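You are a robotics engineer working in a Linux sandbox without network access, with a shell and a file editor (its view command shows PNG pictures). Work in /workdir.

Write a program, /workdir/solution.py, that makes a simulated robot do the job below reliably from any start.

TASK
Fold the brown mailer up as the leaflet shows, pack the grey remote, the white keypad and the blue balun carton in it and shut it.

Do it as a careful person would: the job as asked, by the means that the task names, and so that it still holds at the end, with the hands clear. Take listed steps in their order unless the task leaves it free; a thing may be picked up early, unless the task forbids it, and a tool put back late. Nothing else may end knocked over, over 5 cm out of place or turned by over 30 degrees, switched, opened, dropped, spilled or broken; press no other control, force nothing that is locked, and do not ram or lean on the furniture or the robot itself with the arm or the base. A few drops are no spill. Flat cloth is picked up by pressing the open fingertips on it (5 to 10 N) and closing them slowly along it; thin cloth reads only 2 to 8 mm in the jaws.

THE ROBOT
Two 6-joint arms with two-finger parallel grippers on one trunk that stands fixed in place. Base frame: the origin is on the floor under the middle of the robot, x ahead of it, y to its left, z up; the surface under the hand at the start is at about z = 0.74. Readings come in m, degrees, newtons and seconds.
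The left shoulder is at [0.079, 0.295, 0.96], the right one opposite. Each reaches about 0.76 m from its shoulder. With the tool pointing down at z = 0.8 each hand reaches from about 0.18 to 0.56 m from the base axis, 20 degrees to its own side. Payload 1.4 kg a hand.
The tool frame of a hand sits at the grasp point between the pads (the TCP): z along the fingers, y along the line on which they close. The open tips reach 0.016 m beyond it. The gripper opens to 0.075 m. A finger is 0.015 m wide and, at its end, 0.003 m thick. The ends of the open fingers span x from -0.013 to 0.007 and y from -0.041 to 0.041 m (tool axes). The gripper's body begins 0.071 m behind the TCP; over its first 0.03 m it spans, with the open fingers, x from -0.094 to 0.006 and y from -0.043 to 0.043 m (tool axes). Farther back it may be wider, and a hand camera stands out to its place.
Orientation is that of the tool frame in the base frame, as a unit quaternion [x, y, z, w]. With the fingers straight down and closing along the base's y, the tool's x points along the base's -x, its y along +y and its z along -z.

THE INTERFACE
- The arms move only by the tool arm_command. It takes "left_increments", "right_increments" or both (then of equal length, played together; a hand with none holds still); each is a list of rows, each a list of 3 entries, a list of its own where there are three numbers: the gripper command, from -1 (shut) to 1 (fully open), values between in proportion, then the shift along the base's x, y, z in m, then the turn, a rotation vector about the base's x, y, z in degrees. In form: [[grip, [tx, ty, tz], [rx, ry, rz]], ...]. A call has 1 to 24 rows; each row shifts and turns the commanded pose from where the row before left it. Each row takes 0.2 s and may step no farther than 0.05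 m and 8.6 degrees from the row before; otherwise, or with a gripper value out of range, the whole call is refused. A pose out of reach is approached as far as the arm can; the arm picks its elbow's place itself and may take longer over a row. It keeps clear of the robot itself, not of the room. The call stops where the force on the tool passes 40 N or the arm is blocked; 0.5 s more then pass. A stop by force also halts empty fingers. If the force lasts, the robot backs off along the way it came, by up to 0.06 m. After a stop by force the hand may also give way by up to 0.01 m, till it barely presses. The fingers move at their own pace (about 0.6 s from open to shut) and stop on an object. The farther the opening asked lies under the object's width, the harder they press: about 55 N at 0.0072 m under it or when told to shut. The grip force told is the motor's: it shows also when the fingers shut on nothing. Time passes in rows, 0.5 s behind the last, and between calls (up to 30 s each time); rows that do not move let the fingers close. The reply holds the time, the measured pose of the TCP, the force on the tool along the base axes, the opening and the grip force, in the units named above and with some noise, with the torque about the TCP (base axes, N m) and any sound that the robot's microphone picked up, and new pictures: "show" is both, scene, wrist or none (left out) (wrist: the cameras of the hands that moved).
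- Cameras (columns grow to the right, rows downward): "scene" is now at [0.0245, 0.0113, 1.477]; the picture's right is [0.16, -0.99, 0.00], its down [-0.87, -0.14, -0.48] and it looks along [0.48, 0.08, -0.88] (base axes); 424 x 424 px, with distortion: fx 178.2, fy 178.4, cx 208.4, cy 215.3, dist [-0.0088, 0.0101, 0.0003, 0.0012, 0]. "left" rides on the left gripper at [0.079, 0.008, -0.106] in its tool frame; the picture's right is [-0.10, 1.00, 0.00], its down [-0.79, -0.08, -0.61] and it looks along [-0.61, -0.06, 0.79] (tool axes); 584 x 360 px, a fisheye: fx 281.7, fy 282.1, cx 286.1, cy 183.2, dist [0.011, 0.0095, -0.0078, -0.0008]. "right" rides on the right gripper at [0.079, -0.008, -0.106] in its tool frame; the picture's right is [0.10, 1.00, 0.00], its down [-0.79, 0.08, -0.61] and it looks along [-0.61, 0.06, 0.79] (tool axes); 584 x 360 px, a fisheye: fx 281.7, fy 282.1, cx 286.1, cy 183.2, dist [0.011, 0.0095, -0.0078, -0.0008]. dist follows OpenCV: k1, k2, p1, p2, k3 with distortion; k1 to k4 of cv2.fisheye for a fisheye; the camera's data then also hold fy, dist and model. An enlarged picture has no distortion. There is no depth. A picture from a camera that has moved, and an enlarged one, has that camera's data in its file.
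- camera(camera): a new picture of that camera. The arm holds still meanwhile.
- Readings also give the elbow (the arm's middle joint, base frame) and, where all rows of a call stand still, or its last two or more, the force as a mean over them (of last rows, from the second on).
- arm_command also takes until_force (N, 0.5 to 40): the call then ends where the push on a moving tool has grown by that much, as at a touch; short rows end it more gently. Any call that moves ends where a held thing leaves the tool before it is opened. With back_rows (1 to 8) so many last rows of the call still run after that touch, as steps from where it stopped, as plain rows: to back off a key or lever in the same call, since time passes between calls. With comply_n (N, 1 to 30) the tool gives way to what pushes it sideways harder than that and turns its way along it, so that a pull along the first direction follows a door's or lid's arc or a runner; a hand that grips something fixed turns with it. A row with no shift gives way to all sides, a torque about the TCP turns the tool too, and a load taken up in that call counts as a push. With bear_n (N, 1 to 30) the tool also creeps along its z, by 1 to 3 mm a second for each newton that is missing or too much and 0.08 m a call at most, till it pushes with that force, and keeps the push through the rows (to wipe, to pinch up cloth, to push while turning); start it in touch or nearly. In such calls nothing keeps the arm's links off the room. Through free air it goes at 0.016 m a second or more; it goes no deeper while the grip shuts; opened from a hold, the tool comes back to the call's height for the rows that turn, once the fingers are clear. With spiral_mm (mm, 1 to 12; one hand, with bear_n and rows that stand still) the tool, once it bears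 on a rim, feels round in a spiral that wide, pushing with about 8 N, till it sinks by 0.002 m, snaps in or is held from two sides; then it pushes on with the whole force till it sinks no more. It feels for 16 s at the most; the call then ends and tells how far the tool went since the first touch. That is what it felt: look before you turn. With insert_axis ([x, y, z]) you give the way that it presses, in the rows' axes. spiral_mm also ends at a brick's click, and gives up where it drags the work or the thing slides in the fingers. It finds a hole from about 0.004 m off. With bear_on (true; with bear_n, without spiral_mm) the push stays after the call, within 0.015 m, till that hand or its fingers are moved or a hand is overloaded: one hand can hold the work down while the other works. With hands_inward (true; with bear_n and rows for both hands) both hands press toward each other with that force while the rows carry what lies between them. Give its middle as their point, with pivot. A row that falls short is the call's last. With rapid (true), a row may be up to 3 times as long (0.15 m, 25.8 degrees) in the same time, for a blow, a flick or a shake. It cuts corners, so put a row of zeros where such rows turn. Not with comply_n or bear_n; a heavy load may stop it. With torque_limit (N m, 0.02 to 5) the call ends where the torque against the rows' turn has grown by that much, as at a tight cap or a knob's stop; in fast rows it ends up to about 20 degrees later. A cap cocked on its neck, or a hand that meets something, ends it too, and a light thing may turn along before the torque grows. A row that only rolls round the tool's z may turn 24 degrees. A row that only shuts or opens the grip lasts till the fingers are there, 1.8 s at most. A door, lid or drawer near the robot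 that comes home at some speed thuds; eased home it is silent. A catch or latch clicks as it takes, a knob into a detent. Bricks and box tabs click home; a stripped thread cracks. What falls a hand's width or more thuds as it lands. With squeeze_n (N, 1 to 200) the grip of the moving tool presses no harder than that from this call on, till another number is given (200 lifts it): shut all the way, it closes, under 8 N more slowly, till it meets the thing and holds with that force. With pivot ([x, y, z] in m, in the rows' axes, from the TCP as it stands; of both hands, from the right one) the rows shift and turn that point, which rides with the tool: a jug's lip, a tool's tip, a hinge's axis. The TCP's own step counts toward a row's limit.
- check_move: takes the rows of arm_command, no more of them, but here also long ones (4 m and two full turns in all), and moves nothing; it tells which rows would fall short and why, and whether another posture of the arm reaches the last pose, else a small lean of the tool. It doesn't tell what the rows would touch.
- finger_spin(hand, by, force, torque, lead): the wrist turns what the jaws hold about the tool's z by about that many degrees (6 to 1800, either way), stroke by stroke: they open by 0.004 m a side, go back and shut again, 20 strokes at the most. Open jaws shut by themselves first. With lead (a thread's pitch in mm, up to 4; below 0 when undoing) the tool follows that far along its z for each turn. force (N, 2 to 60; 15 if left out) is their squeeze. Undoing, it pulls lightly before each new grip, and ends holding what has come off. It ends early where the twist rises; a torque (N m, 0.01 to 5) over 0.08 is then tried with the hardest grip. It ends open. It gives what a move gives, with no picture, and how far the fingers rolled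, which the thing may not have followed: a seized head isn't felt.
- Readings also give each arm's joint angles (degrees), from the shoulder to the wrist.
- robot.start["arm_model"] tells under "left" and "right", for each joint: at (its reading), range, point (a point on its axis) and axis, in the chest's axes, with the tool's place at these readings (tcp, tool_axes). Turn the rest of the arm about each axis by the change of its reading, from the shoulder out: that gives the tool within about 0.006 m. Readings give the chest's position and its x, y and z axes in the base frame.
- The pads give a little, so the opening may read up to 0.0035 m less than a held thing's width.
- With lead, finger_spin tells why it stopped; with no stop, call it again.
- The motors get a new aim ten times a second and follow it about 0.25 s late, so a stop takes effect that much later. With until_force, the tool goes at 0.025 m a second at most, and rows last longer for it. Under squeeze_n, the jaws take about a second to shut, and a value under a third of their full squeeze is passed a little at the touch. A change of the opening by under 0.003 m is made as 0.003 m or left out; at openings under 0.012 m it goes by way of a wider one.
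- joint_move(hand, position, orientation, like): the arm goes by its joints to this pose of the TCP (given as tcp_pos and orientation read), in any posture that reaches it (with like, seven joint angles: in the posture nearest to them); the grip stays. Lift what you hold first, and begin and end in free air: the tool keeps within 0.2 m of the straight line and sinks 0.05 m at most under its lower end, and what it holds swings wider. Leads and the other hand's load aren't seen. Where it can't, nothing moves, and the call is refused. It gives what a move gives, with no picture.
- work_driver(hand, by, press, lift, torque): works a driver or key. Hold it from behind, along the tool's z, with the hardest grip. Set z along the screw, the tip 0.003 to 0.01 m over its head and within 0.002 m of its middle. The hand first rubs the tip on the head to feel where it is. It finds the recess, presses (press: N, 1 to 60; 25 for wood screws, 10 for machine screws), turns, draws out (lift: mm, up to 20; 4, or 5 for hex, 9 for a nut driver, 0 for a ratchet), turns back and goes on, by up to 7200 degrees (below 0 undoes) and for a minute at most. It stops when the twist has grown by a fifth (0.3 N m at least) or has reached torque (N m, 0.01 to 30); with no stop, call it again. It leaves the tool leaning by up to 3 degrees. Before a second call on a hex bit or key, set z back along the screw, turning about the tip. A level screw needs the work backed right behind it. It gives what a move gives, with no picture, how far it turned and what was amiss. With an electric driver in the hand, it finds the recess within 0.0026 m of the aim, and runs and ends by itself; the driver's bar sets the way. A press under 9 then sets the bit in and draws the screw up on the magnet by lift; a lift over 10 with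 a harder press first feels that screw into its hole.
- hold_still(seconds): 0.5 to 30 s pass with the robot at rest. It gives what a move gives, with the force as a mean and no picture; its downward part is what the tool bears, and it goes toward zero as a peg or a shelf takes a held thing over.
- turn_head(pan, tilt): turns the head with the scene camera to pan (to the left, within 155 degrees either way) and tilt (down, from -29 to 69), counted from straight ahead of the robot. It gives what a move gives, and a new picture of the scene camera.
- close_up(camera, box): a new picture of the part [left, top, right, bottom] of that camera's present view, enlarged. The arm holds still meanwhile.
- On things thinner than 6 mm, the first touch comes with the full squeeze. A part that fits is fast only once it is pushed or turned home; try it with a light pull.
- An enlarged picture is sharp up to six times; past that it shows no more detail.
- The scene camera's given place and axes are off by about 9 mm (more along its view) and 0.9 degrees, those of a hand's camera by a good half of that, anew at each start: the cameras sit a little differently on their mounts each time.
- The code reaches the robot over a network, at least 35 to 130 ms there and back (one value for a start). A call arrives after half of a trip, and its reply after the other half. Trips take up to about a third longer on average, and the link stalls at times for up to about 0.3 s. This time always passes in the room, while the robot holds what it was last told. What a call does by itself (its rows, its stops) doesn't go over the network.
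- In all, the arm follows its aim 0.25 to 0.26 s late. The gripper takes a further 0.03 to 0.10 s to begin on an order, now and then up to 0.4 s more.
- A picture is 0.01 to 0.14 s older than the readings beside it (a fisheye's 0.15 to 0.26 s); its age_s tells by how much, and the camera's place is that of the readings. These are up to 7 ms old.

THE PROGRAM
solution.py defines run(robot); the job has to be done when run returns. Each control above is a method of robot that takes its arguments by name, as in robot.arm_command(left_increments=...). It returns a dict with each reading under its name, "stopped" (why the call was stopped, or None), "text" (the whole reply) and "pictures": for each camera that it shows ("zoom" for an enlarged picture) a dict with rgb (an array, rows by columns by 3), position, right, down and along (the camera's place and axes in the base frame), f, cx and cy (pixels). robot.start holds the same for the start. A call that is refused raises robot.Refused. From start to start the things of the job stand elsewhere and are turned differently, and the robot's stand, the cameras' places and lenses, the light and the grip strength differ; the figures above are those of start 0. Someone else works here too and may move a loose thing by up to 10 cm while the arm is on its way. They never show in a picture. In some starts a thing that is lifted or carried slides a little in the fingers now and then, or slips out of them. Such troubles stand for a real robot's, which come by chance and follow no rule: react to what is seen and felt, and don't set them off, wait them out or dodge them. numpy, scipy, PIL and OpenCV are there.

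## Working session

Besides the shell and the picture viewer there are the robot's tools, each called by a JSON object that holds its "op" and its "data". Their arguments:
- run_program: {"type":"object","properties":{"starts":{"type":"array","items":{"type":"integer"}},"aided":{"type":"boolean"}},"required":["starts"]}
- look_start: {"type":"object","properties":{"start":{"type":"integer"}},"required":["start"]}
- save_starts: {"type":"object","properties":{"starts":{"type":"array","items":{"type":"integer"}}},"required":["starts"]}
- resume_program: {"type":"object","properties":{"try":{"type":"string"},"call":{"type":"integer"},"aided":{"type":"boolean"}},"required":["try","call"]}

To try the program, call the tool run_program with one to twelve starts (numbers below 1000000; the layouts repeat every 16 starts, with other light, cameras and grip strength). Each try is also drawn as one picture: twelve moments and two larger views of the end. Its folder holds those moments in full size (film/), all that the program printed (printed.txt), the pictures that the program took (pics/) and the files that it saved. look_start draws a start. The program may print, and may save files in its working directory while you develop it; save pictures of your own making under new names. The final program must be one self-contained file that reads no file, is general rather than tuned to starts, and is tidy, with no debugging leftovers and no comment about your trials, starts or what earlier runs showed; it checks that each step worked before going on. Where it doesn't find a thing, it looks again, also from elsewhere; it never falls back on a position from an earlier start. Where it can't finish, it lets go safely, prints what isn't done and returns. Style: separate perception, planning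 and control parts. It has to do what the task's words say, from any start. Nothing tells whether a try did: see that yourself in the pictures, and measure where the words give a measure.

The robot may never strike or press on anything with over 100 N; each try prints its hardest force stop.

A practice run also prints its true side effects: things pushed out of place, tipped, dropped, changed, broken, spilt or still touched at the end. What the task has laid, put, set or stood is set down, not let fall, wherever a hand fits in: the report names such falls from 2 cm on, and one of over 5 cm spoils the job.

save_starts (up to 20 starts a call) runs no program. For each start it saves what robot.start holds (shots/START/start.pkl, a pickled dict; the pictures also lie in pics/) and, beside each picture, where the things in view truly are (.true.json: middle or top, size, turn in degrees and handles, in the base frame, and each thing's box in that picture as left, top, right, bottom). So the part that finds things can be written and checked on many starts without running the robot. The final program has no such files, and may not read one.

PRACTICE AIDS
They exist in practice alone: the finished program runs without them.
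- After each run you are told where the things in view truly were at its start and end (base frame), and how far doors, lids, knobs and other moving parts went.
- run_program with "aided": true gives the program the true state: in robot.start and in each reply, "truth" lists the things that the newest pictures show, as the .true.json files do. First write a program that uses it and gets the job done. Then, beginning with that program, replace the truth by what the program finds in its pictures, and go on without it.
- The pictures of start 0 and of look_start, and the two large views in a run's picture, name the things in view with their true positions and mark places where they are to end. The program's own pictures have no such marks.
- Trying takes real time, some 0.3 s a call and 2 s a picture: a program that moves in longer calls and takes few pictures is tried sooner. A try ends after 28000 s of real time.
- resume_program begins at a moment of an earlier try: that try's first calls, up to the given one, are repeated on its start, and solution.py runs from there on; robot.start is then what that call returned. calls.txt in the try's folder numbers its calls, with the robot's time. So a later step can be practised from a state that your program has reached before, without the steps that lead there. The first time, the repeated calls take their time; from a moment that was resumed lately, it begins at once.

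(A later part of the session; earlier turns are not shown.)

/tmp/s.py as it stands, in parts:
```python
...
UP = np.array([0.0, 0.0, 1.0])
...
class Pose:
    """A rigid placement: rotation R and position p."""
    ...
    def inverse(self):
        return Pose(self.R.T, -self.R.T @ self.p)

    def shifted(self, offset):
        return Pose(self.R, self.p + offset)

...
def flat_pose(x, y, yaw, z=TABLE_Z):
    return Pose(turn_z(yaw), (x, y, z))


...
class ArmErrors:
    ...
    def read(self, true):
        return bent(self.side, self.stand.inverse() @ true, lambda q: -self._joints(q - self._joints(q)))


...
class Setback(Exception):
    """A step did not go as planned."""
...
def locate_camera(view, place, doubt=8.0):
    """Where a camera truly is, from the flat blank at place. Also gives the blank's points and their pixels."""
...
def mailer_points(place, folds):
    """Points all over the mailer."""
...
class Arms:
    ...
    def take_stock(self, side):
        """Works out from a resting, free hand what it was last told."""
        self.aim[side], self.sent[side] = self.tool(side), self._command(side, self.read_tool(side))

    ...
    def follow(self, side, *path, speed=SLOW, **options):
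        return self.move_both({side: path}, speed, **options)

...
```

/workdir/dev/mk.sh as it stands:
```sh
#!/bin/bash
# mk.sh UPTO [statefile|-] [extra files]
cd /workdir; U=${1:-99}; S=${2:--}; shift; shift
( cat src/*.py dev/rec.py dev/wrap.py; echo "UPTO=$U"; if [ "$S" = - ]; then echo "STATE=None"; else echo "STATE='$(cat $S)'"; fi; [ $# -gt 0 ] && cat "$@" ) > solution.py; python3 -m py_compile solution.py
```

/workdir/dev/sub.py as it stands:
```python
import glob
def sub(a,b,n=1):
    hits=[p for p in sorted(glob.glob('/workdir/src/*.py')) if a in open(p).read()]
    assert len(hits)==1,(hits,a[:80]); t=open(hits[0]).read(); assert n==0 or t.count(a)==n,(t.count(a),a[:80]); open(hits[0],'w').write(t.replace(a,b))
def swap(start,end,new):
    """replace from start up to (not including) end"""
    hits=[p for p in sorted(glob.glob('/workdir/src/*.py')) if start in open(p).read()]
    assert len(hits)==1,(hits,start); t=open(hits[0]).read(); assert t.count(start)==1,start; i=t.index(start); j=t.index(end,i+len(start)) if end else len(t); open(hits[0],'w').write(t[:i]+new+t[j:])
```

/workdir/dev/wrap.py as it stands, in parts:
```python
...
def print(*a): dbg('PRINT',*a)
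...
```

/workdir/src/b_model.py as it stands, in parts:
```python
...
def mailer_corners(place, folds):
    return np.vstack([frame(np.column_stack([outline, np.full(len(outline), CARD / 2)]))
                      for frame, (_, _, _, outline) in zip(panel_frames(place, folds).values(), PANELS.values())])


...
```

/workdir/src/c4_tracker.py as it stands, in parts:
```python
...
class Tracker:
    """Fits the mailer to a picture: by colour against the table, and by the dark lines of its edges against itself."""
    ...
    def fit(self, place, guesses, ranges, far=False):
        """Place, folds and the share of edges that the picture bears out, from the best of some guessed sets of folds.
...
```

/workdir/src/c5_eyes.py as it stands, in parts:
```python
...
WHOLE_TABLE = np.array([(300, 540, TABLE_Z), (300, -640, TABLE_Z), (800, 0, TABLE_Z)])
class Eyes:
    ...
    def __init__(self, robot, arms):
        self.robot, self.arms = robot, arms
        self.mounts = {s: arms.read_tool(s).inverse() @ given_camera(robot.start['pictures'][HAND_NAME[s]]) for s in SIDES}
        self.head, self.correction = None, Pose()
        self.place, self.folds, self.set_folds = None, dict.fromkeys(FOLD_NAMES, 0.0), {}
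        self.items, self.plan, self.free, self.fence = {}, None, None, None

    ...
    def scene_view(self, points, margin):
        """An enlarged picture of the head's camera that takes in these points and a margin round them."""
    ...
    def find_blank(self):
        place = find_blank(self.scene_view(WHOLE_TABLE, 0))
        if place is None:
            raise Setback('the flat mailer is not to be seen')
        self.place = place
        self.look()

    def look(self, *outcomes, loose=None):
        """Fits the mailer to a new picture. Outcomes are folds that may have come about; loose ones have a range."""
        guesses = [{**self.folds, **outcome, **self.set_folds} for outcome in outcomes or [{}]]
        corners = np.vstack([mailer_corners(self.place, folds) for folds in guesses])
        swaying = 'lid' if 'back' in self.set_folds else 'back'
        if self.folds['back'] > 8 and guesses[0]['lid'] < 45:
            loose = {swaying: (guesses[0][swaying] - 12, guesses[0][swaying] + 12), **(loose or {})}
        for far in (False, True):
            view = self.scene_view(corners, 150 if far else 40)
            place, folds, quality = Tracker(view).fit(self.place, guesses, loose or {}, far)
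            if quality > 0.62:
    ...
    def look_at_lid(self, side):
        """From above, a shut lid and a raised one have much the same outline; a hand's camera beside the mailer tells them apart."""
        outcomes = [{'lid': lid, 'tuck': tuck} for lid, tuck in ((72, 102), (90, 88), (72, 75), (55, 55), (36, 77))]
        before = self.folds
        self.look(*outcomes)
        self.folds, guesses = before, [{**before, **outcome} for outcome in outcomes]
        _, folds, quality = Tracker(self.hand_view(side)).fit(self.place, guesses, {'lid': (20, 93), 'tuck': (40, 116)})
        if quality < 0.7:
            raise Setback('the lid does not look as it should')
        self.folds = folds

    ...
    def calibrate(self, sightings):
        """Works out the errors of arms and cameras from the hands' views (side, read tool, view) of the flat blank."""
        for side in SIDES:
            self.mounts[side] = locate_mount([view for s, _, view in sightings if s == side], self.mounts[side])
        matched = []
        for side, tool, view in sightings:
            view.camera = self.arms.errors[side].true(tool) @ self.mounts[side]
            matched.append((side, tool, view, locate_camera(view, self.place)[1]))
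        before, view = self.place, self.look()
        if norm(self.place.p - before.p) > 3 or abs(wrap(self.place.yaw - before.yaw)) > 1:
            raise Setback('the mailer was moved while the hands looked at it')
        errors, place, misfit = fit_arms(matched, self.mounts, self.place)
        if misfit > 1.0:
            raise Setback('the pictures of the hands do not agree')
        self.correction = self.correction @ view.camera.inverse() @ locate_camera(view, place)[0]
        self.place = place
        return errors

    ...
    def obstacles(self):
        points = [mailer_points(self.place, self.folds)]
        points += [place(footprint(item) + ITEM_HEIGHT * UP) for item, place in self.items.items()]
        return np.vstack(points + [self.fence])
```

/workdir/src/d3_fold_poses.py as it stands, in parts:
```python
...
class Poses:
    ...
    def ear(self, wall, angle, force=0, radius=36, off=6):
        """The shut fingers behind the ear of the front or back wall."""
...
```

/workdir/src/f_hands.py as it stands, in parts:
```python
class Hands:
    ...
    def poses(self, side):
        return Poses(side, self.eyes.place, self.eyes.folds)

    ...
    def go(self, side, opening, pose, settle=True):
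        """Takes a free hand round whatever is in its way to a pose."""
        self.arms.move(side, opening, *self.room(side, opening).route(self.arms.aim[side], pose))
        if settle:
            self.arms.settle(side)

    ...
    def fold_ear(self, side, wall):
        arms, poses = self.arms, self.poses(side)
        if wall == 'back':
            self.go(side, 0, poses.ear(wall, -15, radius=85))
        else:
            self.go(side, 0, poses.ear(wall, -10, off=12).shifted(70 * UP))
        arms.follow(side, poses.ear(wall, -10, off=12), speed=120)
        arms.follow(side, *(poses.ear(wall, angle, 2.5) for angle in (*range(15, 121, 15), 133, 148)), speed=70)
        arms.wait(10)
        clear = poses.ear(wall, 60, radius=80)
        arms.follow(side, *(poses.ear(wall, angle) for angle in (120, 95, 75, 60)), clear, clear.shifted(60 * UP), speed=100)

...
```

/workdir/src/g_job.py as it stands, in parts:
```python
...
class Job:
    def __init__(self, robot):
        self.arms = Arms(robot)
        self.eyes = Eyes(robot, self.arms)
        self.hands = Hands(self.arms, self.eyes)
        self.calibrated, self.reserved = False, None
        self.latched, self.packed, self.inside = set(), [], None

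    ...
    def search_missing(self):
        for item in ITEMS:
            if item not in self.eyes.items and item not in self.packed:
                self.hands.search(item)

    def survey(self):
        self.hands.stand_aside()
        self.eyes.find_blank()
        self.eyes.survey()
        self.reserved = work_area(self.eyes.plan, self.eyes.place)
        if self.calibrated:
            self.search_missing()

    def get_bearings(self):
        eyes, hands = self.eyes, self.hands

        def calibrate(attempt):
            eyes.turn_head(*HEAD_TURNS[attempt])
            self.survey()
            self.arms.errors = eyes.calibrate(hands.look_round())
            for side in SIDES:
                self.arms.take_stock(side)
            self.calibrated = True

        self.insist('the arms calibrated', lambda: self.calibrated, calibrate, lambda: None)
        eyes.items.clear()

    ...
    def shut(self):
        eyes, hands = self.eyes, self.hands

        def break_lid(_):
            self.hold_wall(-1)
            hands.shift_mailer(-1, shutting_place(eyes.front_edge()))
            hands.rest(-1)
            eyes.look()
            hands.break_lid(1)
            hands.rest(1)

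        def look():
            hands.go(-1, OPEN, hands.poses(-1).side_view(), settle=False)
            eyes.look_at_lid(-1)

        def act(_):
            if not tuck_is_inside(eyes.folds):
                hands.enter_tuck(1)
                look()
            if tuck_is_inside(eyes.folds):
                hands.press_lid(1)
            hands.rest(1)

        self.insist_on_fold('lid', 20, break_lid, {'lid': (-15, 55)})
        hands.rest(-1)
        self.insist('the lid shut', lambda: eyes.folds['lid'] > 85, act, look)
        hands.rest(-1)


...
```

View /workdir/pics/m.png

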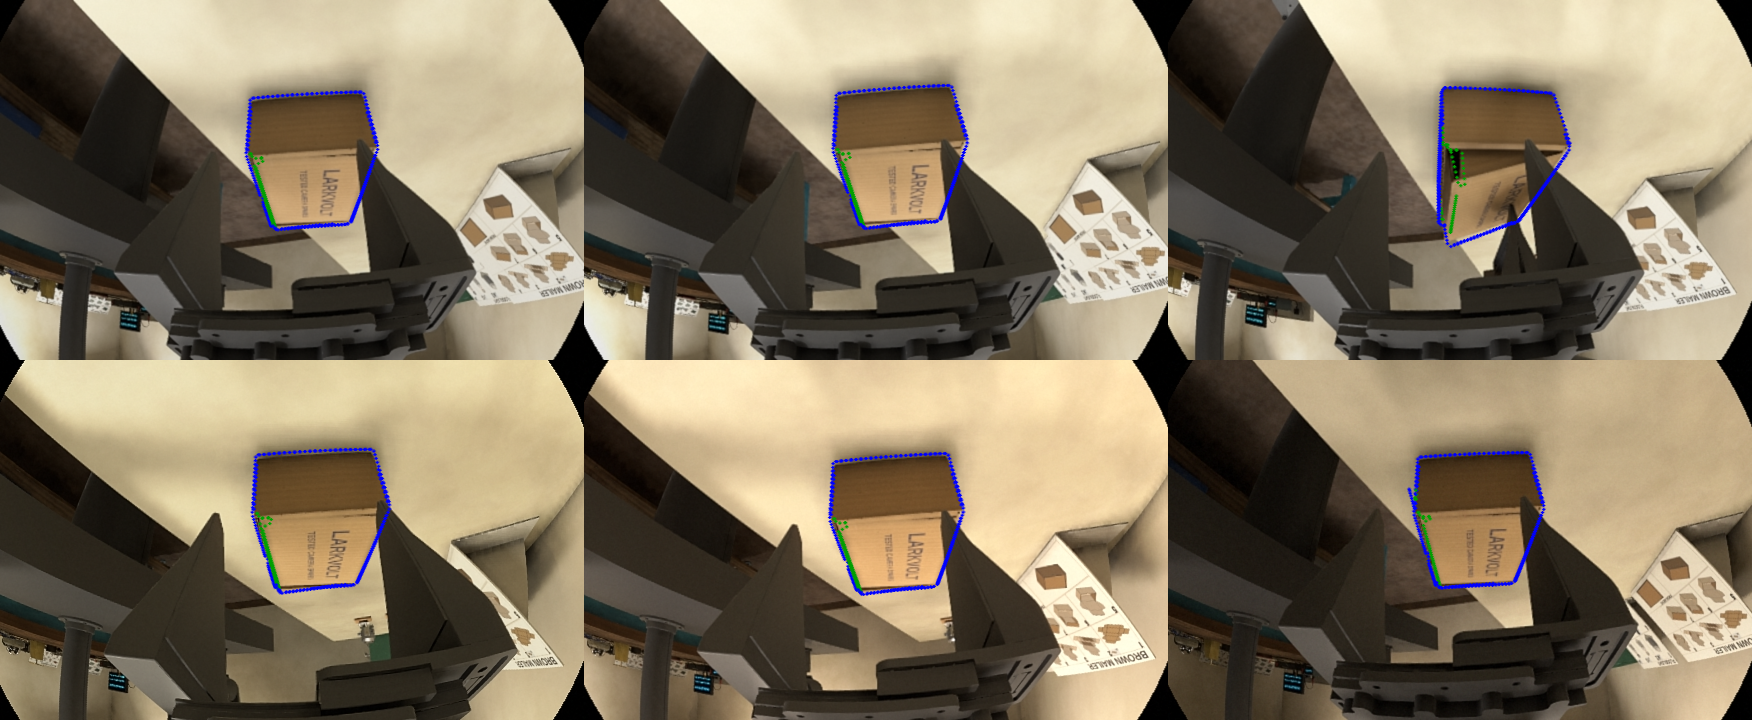

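```bash
cd /workdir && python3 - <<'E'
exec(open('/workdir/dev/sub.py').read())
sub("""        self.place = place
        self.look()

    def look(self""","""        self.place = place
        if not self.calibrated:
            view = self.scene_view(mailer_corners(place, self.folds), 40)
            self.place = Tracker(view).fit(place, [self.folds], {})[0]
            self._align_head(view)
        self.look()

    def _align_head(self, view):
        \"\"\"Corrects the place of the head's camera by its view of the flat blank.\"\"\"
        self.place = flat_pose(*self.place.p[:2], self.place.yaw)
        self.correction = self.correction @ view.camera.inverse() @ locate_camera(view, self.place)[0]

    def look(self""")
sub("""        self.correction = self.correction @ view.camera.inverse() @ locate_camera(view, place)[0]
        self.place = place
        return errors""","""        self.place, self.calibrated = place, True
        self._align_head(view)
        return errors""")
sub("self.head, self.correction = None, Pose()","self.head, self.correction, self.calibrated = None, Pose(), False")
sub("self.items, self.plan, self.free, self.fence = {}, None, None, None","self.items, self.plan, self.free, self.fence = {}, None, None, WHOLE_TABLE")
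sub("points = [mailer_points(self.place, self.folds)]","points = [mailer_points(self.place, self.folds)] if self.place else []")
sub("""        self.calibrated, self.reserved = False, None
        self.latched, self.packed, self.inside = set(), [], None""","""        self.latched, self.packed, self.inside, self.reserved = set(), [], None, None""")
sub("""        if self.calibrated:
            self.search_missing()""","""        if self.eyes.calibrated:
            self.search_missing()""")
sub("""                self.arms.take_stock(side)
            self.calibrated = True
""","""                self.arms.take_stock(side)
""")
sub("lambda: self.calibrated, calibrate","lambda: eyes.calibrated, calibrate")
sub("        if quality < 0.7:\n            raise Setback('the lid","        if quality < 0.6:\n            raise Setback('the lid")
sub("eyes.folds['lid'] > 85","eyes.folds['lid'] > 84")
sub("""            self.go(side, 0, poses.ear(wall, -15, radius=85))
        else:
            self.go(side, 0, poses.ear(wall, -10, off=12).shifted(70 * UP))
        arms.follow(side, poses.ear(wall, -10, off=12), speed=120)
""","""            before, behind = poses.ear(wall, -22, radius=85), poses.ear(wall, -22, off=12)
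        else:
            behind = poses.ear(wall, -10, off=12)
            before = behind.shifted(70 * UP)
        self.go(side, 0, before)
        arms.follow(side, behind, speed=120)
""")
sub("for angle in (*range(15, 121, 15), 133, 148)), speed=70)","for angle in (*range(0, 121, 15), 133, 148)), speed=70)")
E
sed -n 60,89p src/b_model.py; cat src/d2_table_moves.py; cat dev/rec.py
```

```text
            R = turn(axis * folds.get(name, 0.0))
            frames[name] = frames[parent] @ Pose(R, crease - R @ crease)
    return frames


def mailer_corners(place, folds):
    return np.vstack([frame(np.column_stack([outline, np.full(len(outline), CARD / 2)]))
                      for frame, (_, _, _, outline) in zip(panel_frames(place, folds).values(), PANELS.values())])


def tuck_is_inside(folds):
    """Whether the tuck's end has gone down behind the front wall."""
    end = LID_HINGE + LID_LENGTH * spoke(folds['lid']) + TUCK_LENGTH * spoke(folds['lid'] + folds['tuck'])
    return folds['lid'] > 64 and end[1] > -HALF_DEPTH - 10


def blank_outlines(place):
    return [place(np.column_stack([outline, np.zeros(len(outline))])) for _, _, _, outline in PANELS.values()]


# ---------------------------------------------------------------------------
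# The items, in the order of packing, with their length and width
# ---------------------------------------------------------------------------

ITEMS = {'remote': (118.0, 42.0), 'keypad': (88.0, 42.0), 'balun carton': (76.0, 50.0)}
ITEM_HEIGHT = 16.0


def item_corners(item):
    return np.array([(1, 1, 0), (-1, 1, 0), (-1, -1, 0), (1, -1, 0)]) * (*ITEMS[item], 0) / 2


# ---------------------------------------------------------------------------
# Planning: moving the blank and the items about the table
# ---------------------------------------------------------------------------

WALLS_PLACE = flat_pose(446, 15, -62)
BACK_PLACE = flat_pose(434, 10, -61)
SIDES_PLACE = flat_pose(400, -10, -90)
TURNING_POINT = vec(390, 30, TABLE_Z)
BLANK_MIDDLE = vec(0, 20, 0)
FINGERTIP = vec(0, 0, TIP)


def packing_place(front_edge):
    return flat_pose(np.clip(front_edge + 80, 385, 410), -10, -90)


def shutting_place(front_edge):
    return flat_pose(*packing_place(front_edge).p[:2], -96)


def blank_is_placed(place):
    return norm(WALLS_PLACE.p - place.p) < 14 and abs(wrap(WALLS_PLACE.yaw - place.yaw)) < 5


def drag_stroke(place):
    """Shift and turn for the blank's next stroke. Wide turns are made in the middle of the table, where there is room."""
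    swing, middle = wrap(WALLS_PLACE.yaw - place.yaw), place(BLANK_MIDDLE)
    shift = (TURNING_POINT if abs(swing) > 35 else WALLS_PLACE(BLANK_MIDDLE)) - middle
    if abs(swing) > 35 and norm(shift) > 70:
        swing = 0.0
    share = 1 / max(1, np.hypot(norm(shift) / 85, swing / 33))
    return share * shift * (1, 1, 0), share * swing


def dragged(place, shift, swing):
    middle = place(BLANK_MIDDLE)
    return Pose(turn_z(swing), middle + shift) @ place.shifted(-middle)


def on_card(points):
    """Whether all these points of the mailer's frame lie well on the flat blank."""
    round_them = (points[:, None, :2] + 14 * np.array([(1, 0), (-1, 0), (0, 1), (0, -1)])).reshape(-1, 2)
    return np.any([(round_them @ bounds[:, :2].T + bounds[:, 2]).max(1) < 3 for bounds in PANEL_BOUNDS], 0).all()


def pressing_path(side, points):
    """Poses that take the shut fingertips through points, as upright as the arm allows, and how much room that leaves."""
    heading = atan2(*(points[-1] - shoulder(side))[1::-1])
    options = []
    for tilt in (0, 12, 24, 36, 48, -12):
        R = pointing(heading, tilt)
        poses = [Pose(R, point - R @ FINGERTIP) for point in points]
        room = min(min(2 * joint_margin(side, pose), body_clearance(arm_balls(side, pose))) for pose in poses[::6])
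        options.append((poses, min(room, 25) - 0.2 * abs(tilt)))
    return max(options, key=lambda option: option[1])


def drag_paths(place, shift, swing, front_edge):
    """Each hand's path for a stroke. The fingers grip the card little better than the table does, so they press on
    panels that move much as a whole, and far apart."""
    stages = [dragged(place, share * shift, share * swing) for share in np.linspace(0, 1, 13)]
    options = {side: [] for side in SIDES}
    for _, _, _, outline in PANELS.values():
        corners = np.column_stack([outline, np.full(len(outline), CARD)])
        points = np.array([stage((corners.min(0) + corners.max(0)) / 2) for stage in stages])
        if np.ptp(outline, axis=0).min() > 30 and points[:, 0].min() > front_edge + 30:
            rubbing = np.linalg.norm(stages[-1](corners) - place(corners), axis=1).mean()
            for side in SIDES:
                path, room = pressing_path(side, points)
                options[side].append((path, room, norm(points[-1] - points[0]), rubbing, arm_balls(side, path[0]), arm_balls(side, path[-1])))

    def merit(pair):
        paths, room, travel, rubbing, starts, ends = zip(*pair)
        apart = min(ball_gaps(*starts).min(), ball_gaps(*ends).min())
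        span = norm(paths[0][0].p - paths[1][0].p)
        return min(*room, apart - 20) + 100 * sum(travel) / sum(rubbing) + 0.05 * min(span, 300)

    return {side: option[0] for side, option in zip(SIDES, max(product(*options.values()), key=merit))}


def patch(place, left, right, near, far):
    return place([(left, near, 0), (right, near, 0), (right, far, 0), (left, far, 0)])


def work_area(plan, place):
    """The cells of the table's plan that the mailer and the hands need, from the blank's present place on."""
    outlines = blank_outlines(place) + blank_outlines(WALLS_PLACE)
    while not blank_is_placed(place):
        place = dragged(place, *(part / 2 for part in drag_stroke(place)))
        outlines += blank_outlines(place)
    outlines += [patch(WALLS_PLACE, 45, 85, -150, -120), patch(WALLS_PLACE, -190, -140, 160, 190),
                 patch(SIDES_PLACE, -275, 275, -50, 50), patch(SIDES_PLACE, -150, 150, -100, 100)]
    return plan.covered(outlines, 26)


def packing_area(plan, place):
    """The cells of the table's plan that the folded mailer covers or hides."""
    return plan.covered([patch(place, -HALF_WIDTH, HALF_WIDTH, -HALF_DEPTH, 250)], 60)


def footprint(item, margin=0.0):
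    """Points of an item's outline and inside, in its own frame."""
    length, width = np.array(ITEMS[item]) / 2 + margin
    return np.array([(x, y, 0) for x in np.linspace(-length, length, 9) for y in np.linspace(-width, width, 5)])


def grips(pitches):
    """Tool poses in an item's frame that take it across its width, with the fingertips just over what it lies on."""
    for pitch in pitches:
        for flip in (0, 180):
            R = turn_z(flip) @ turn((0, pitch, 0)) @ DOWN
            yield Pose(R, 9.5 * UP - R @ (0, 0, TIP - 5)), pitch


def grip_room(room, tool):
    """How easily an arm comes down to a pose at an item; under 0 it cannot."""
    return min(room.clearance(tool.shifted(45 * UP)) - 4, 4 * joint_margin(room.side, tool), 2 * body_clearance(arm_balls(room.side, tool, OPEN)),
               4 * joint_margin(room.side, tool.shifted(90 * UP)), 20)


def best_grip(room, place, pitches=(0,), least=6):
    """The best grip on an item at place, or None."""
    score, grip = max(((grip_room(room, place @ grip) - 0.25 * abs(pitch), grip) for grip, pitch in grips(pitches)), key=lambda pair: pair[0])
    return grip if score > least else None


def level_path(side, start, goal):
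    """Poses that carry a level item from start to goal, turning it the way and at the time that suit the arm best."""
    swing, times = Pose(goal.R @ start.R.T).yaw, np.linspace(0, 1, 9)[1:-1]
    paths = [[Pose(turn_z(angle * t ** lag) @ start.R, start.p + t * (goal.p - start.p)) for t in times] + [goal]
             for angle in (swing, swing - 360 * np.sign(swing)) for lag in (3, 1, 0.4)]
    return max(paths, key=lambda path: min(12, *(joint_margin(side, pose) for pose in path)))


def free_places(item, plan, allowed, near):
    """Places for an item within the allowed cells: roomy ones near a point first."""
    space = cv2.distanceTransform(allowed.astype(np.uint8), cv2.DIST_L2, 5) * plan.cell
    middles, options = plan.xy[::4, ::4][allowed[::4, ::4]], []
    for yaw in range(0, 360, 20):
        clear = space[plan.cells(middles[:, None] + (footprint(item) @ turn_z(yaw).T)[:, :2])].min(1)
        scores = 6 * np.minimum(clear, 16) - np.linalg.norm(middles - near, axis=1)
        options += [(score, *middle, yaw) for score, middle in zip(scores[clear > 4], middles[clear > 4])]
    return [flat_pose(x, y, yaw) for _, x, y, yaw in sorted(options, reverse=True)]


def stowing_place(places, room, grip, next_room, next_pitches):
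    """The first of the places where one arm can put an item down and the next can take it again, or None."""
    def in_range(side, place):
        return 170 < norm((place.p - shoulder(side))[:2]) < 590

    for place in places:
        if in_range(room.side, place) and in_range(next_room.side, place) and joint_margin(room.side, place @ grip) > 6:
            if grip_room(room, place @ grip) > 14 and best_grip(next_room, place, next_pitches, 12):
                return place
    return None


import pickle as _pickle
np.set_printoptions(precision=1, suppress=True, linewidth=200)
_LOG = open('log.txt', 'w')
def dbg(*a):
    _LOG.write(' '.join(('%.1f' % x) if isinstance(x, float) else str(x) for x in a) + '\n'); _LOG.flush()
_NAMES = {'front wall': 'front', 'back wall': 'back', 'lid': 'lid', 'tuck flap': 'tuck'}
for _s, _k in (('right', 'R'), ('left', 'L')):
    _NAMES.update({_s + ' front ear': 'fear' + _k, _s + ' back ear': 'bear' + _k, _s + ' outer wall': 'outer' + _k, _s + ' wall top': 'top' + _k, _s + ' inner wall': 'inner' + _k, _s + ' lid wing': 'wing' + _k})
class Rec:
    """dev wrapper: keeps truth, logs stops and saves a record of calls"""
    def __init__(s, robot, fresh=True):
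        s._r = robot; s.Refused = robot.Refused; s.truth = {}; s.ang = {}; s.calls = []; s.n = 0; s.t = 0; s.fresh = set()
        s.start = dict(robot.start); s._take('start', {}, robot.start)
    def _take(s, name, kw, r):
        s.t = r.get('time_s', s.t)
        if r.get('truth'): s.fresh = set()
        for t in r.get('truth', []) or []:
            n = t['name'].replace('brown mailer ', ''); s.truth[n] = t
            if 'now' in t: s.ang[_NAMES.get(n, n)] = t['now']; s.fresh.add(_NAMES.get(n, n))
        if r.get('stopped') and 'until_force' not in kw: dbg('  STOP', s.n, r['stopped'][:90])
        for k, v in r.items():
            if k not in ('text', 'stopped') and (isinstance(v, str) or 'sound' in k) and 'times' not in k and 'stopped in' not in k and 'so far' not in k and k not in ('taken', 'stops so far') and s.__dict__.setdefault('notes', []).append(k) is None and (s.notes.count(k) < 4 or k == 'heard'): dbg('  NOTE', s.n, k, ':', str(v)[:150])
        s.calls.append(dict(n=s.n, name=name, kw=kw, ang=dict(s.ang), fresh=set(s.fresh), box=s.truth.get('brown mailer'),
                            r={k: v for k, v in r.items() if k not in ('pictures', 'text', 'truth', 'arm_model')}, pics=list(r.get('pictures', {}) or {}),
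                            items={k: v for k, v in s.truth.items() if k in ('grey remote', 'white keypad', 'blue balun carton')}))
    def __getattr__(s, name):
        f = getattr(s._r, name)
        def call(**kw):
            r = f(**kw); s.n += 1; s._take(name, kw, r); return r
        return call
    def save(s): _pickle.dump(s.calls, open('rec.pkl', 'wb'))
    def box(s):
        t = s.truth['brown mailer']; B = flat_pose(1000 * t['centre'][0], 1000 * t['centre'][1], t['yaw'])
        return B @ Pose(None, (0, -56.5 * (1 - cos(t['tilt'])), 0))
    def show(s, tag=''):
        t = s.truth.get('brown mailer')
        if t: dbg(tag, '#%d t%.0f' % (s.n, s.t), ' '.join('%s%s=%.0f' % (k, '' if k in s.fresh else '?', v) for k, v in s.ang.items() if abs(v) > 0.9), '| box', int(t['centre'][0] * 1000), int(t['centre'][1] * 1000), t['yaw'], ('tilt %s' % t['tilt']) if t['tilt'] else '')
    def zoom(s, X, half_mm):
        if 'scene' not in s.__dict__: s.scene = s.camera(camera='scene')['pictures']['scene']
        p = s.scene; d = np.array(X) / 1000 - p['position']; z = d @ p['along']
        u, v, h = p['cx'] + p['f'] * (d @ p['right']) / z, p['cy'] + p['f'] * (d @ p['down']) / z, p['f'] * half_mm / 1000 / z
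        return s.close_up(camera='scene', box=[int(u - h), int(v - h), int(u + h), int(v + h)])
def side_angles(s, tag=''):
    k='RL'[s<0]; dbg(tag,'#%d'%r.n,'outer',r.ang['outer'+k],'top',r.ang['top'+k],'inner',r.ang['inner'+k],'sum',r.ang['outer'+k]+r.ang['top'+k]+r.ang['inner'+k],'gap',A.gap(s),'F',r.box().R.T@A.force(s),A.reading.get('heard',''))
```

```bash
cd /workdir && python3 - <<'E'
exec(open('/workdir/dev/sub.py').read())
sub("None, None, WHOLE_TABLE","None, None, np.empty((0, 3))")
from scipy.spatial import cKDTree; import numpy as np
print(cKDTree(np.empty((0,3))).query(np.zeros((2,3))))
E
cat src/a_geom.py; dev/mk.sh 99
```

```text
(array([inf, inf]), array([0, 0]))
import re
from itertools import product

import cv2
import numpy as np
from scipy.ndimage import grey_closing
from scipy.sparse.csgraph import dijkstra
from scipy.spatial import ConvexHull, cKDTree
from scipy.spatial.transform import Rotation

# ---------------------------------------------------------------------------
# Geometry. Lengths are millimetres and angles degrees throughout.
# ---------------------------------------------------------------------------

SIDES = (1, -1)
HAND_NAME = {1: 'right', -1: 'left'}
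UP = np.array([0.0, 0.0, 1.0])
TABLE_Z = 740.0


def sin(a):
    return np.sin(np.radians(a))


def cos(a):
    return np.cos(np.radians(a))


def atan2(y, x):
    return np.degrees(np.arctan2(y, x))


def wrap(a, period=360.0):
    return (a + period / 2) % period - period / 2


def vec(*xs):
    return np.array(xs, float)


def norm(v):
    return float(np.linalg.norm(v))


def unit(v):
    return np.asarray(v, float) / norm(v)


def turn(rotation_vector):
    return cv2.Rodrigues(np.radians(np.asarray(rotation_vector, float)))[0]


def turn_z(a):
    return turn((0, 0, a))


def turn_vector(matrix):
    return Rotation.from_matrix(matrix).as_rotvec(degrees=True)


class Pose:
    """A rigid placement: rotation R and position p."""

    def __init__(self, R=None, p=(0, 0, 0)):
        self.R = np.eye(3) if R is None else R
        self.p = np.array(p, float)

    def __matmul__(self, other):
        return Pose(self.R @ other.R, self.R @ other.p + self.p)

    def __call__(self, points):
        return np.asarray(points, float) @ self.R.T + self.p

    def inverse(self):
        return Pose(self.R.T, -self.R.T @ self.p)

    def shifted(self, offset):
        return Pose(self.R, self.p + offset)

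    @property
    def yaw(self):
        return atan2(self.R[1, 0], self.R[0, 0])


def nudged(pose, change):
    """A pose shifted and turned in its own axes."""
    return pose @ Pose(turn(change[3:6]), change[:3])


def flat_pose(x, y, yaw, z=TABLE_Z):
    return Pose(turn_z(yaw), (x, y, z))


def pointing(azimuth, tilt, roll=0.0):
    """Tool axes with the fingers leaning by tilt toward azimuth; at roll 0 the camera trails."""
    z = vec(cos(azimuth) * sin(tilt), sin(azimuth) * sin(tilt), -cos(tilt))
    x = vec(-cos(azimuth) * cos(tilt), -sin(azimuth) * cos(tilt), -sin(tilt))
    return np.column_stack([x, np.cross(z, x), z]) @ turn_z(roll)


# ---------------------------------------------------------------------------
# The arms
# ---------------------------------------------------------------------------

JOINT_RANGE = np.array([[-148, 173], [-88, 118], [2, 175], [-88, 88], [2, 178], [-118, 118]], float)
UPPER_ARM, FOREARM, FOREARM_KINK, WRIST_LINK = 264.0, 252.3, 13.76, 73.7
WRIST_IN_TOOL = vec(-44.0, 0.0, -166.4)
TIP = 16.0
OPEN = 75.0


def shoulder(side):
    return vec(60.0, -300.0 * side, 960.0)


def joints_for(side, tool):
    """Joint angles that reach a tool pose, or point at it where the arm is too short."""
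    reach = tool(WRIST_IN_TOOL) - shoulder(side)
    heading = atan2(reach[1], reach[0])
    out, across = vec(cos(heading), sin(heading), 0), vec(-sin(heading), cos(heading), 0)
    x, z = tool.R[:, 0], tool.R[:, 2]
    pitch = atan2(z @ out, z[2]) % 360
    link = out * sin(pitch) + UP * cos(pitch)
    reach = reach - WRIST_LINK * link
    r, h = reach @ out - 20.0, reach[2]
    c = (r * r + h * h - UPPER_ARM ** 2 - FOREARM ** 2) / (2 * UPPER_ARM * FOREARM)
    bend = np.degrees(np.arccos(np.clip(c, -1, 1)))
    q2 = atan2(r, h) - atan2(FOREARM * sin(bend), UPPER_ARM + FOREARM * cos(bend))
    q3 = bend + FOREARM_KINK
    x0 = np.cross(across, link)
    return vec(side * heading, q2, q3, pitch - q2 - q3, 90 - side * np.degrees(np.arcsin(z @ across)),
               side * atan2(np.cross(x0, x) @ z, x0 @ x))


def arm_shape(side, q):
    """Tool pose and the chain (shoulder, elbow, forearm end, wrist) for joint angles q."""
    heading, pitch = side * q[0], q[1] + q[2] + q[3]
    out, across = vec(cos(heading), sin(heading), 0), vec(-sin(heading), cos(heading), 0)
    chain = [shoulder(side) + 20.0 * out]
    for length, a in ((UPPER_ARM, q[1]), (FOREARM, q[1] + q[2] - FOREARM_KINK), (WRIST_LINK, pitch)):
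        chain.append(chain[-1] + length * (out * sin(a) + UP * cos(a)))
    link = out * sin(pitch) + UP * cos(pitch)
    swing = side * (90 - q[4])
    z, x = link * cos(swing) + across * sin(swing), np.cross(across, link)
    R = np.column_stack([x, np.cross(z, x), z]) @ turn_z(side * q[5])
    return Pose(R, chain[-1] - R @ WRIST_IN_TOOL), np.array(chain)


def joint_margin(side, tool):
    """Degrees left to the nearest joint limit; a nearly straight elbow counts as a limit."""
    q = joints_for(side, tool)
    return min(np.minimum(q - JOINT_RANGE[:, 0], JOINT_RANGE[:, 1] - q).min(), q[2] - FOREARM_KINK - 12)


JOINT_GIVE = np.degrees(1 / vec(350, 400, 550, 35, 17, 11))
HAND_SAG = vec(0, -0.05, -0.03, -0.5, -0.85, -0.2)
HAND_MIDDLE = vec(-25, 0, -120)


def joint_torques(side, q, point, force):
    """Torques (N m) with which the joints press a point of the tool with a force (N)."""
    tool, chain = arm_shape(side, q)
    across = vec(-sin(side * q[0]), cos(side * q[0]), 0)
    axes = [side * UP, across, across, across, side * np.cross(across, unit(chain[3] - chain[2])), side * tool.R[:, 2]]
    origins = np.array([shoulder(side), *chain, chain[3]])
    return np.cross(axes, tool(point) - origins) @ np.asarray(force, float) / 1000


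def bent(side, tool, change):
    """A tool pose after its joints have turned by change(joint angles)."""
    q = joints_for(side, tool)
    before, after = arm_shape(side, q)[0], arm_shape(side, q + change(q))[0]
    return Pose(after.R @ before.R.T @ tool.R, tool.p + after.p - before.p)


def leaning(side, tool, force, point=(0, 0, TIP)):
    """The pose to command so that a point of the tool, blocked where it is, presses with this force (N)."""
    return bent(side, tool, lambda q: JOINT_GIVE * joint_torques(side, q, point, force))


class ArmErrors:
    """How an arm differs from its readings: offsets of its joints, sag of its wrist and the set of its shoulder."""

    def __init__(self, side, offsets=np.zeros(6), stand=Pose()):
        self.side, self.offsets, self.stand = side, offsets, stand

    def _joints(self, q):
        return self.offsets + HAND_SAG * joint_torques(self.side, q, HAND_MIDDLE, 9.81 * UP)

    def true(self, read):
        return self.stand @ bent(self.side, read, self._joints)

    def read(self, true):
        return bent(self.side, self.stand.inverse() @ true, lambda q: -self._joints(q - self._joints(q)))


FINGER_BALLS = np.array([(0, 2, 8, 9), (-10, 4, -12, 15), (-8, 8, -38, 16), (-38, 6, -42, 16), (-70, 6, -60, 16)], float)
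PALM_BALLS = np.array([(x, y, -80, 17) for x in (-80, -45, -10) for y in (-35, 35)]
                      + [(-45, 0, -105, 33), (35, 0, -125, 14), (82, 0, -120, 28), (-44, 0, -166, 42)], float)


def arm_balls(side, tool, gap=0.0):
    """Balls (middle and radius) that cover the fingers, the hand, the wrist's motor and the forearm."""
    q = joints_for(side, tool)
    _, elbow, bend, wrist = arm_shape(side, q)[1]
    finger = FINGER_BALLS + (0, gap / 2, 0, 0)
    hand = np.vstack([finger, finger * (1, -1, 1, 1), PALM_BALLS])
    motor = wrist - 45 * np.cross(vec(-sin(side * q[0]), cos(side * q[0]), 0), unit(wrist - bend))
    arm = [(*motor, 40)] + [(*(bend + t * (elbow - bend)), 42) for t in (0, 0.25, 0.5, 0.75, 1)]
    return np.vstack([np.column_stack([tool(hand[:, :3]), hand[:, 3]]), arm])


def ball_gaps(balls, others):
    """For each of the balls, the room to the nearest of the others."""
    return (np.linalg.norm(balls[:, None, :3] - others[:, :3], axis=2) - others[:, 3]).min(1) - balls[:, 3]


def body_clearance(balls):
    """Room between an arm's balls and the robot's own plate and shoulders."""
    x, y, z, radius = balls[:-3].T
    plate = np.stack([x - 170, z - 868], -1)
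    plate = np.linalg.norm(np.maximum(plate, 0), axis=-1) + np.minimum(plate.max(-1), 0)
    shoulders = np.linalg.norm([x - 15, np.abs(y) - 300, np.maximum(z - 950, 0)], axis=0) - 111
    return (np.minimum(plate, shoulders) - radius).min()


def between(side, a, b, stride, swing_stride):
    """Poses from a to b in even steps. Wide turns follow the joints, so that they stay within range."""
    swing = turn_vector(b.R @ a.R.T)
    qa, qb = joints_for(side, a), joints_for(side, b)
    n = max(1, int(np.ceil(max(norm(b.p - a.p) / stride, norm(swing) / swing_stride) - 1e-6)))
    while True:
        steps = np.arange(1, n + 1) / n
        turns = [arm_shape(side, qa + t * (qb - qa))[0].R if norm(swing) > 30 else turn(t * swing) @ a.R for t in steps]
        turns[-1] = b.R
        widest = max(norm(turn_vector(v @ u.T)) for u, v in zip([a.R] + turns, turns))
        if widest <= swing_stride + 0.1 or n > 80:
            return [Pose(R, a.p + t * (b.p - a.p)) for R, t in zip(turns, steps)]
        n += 1
```

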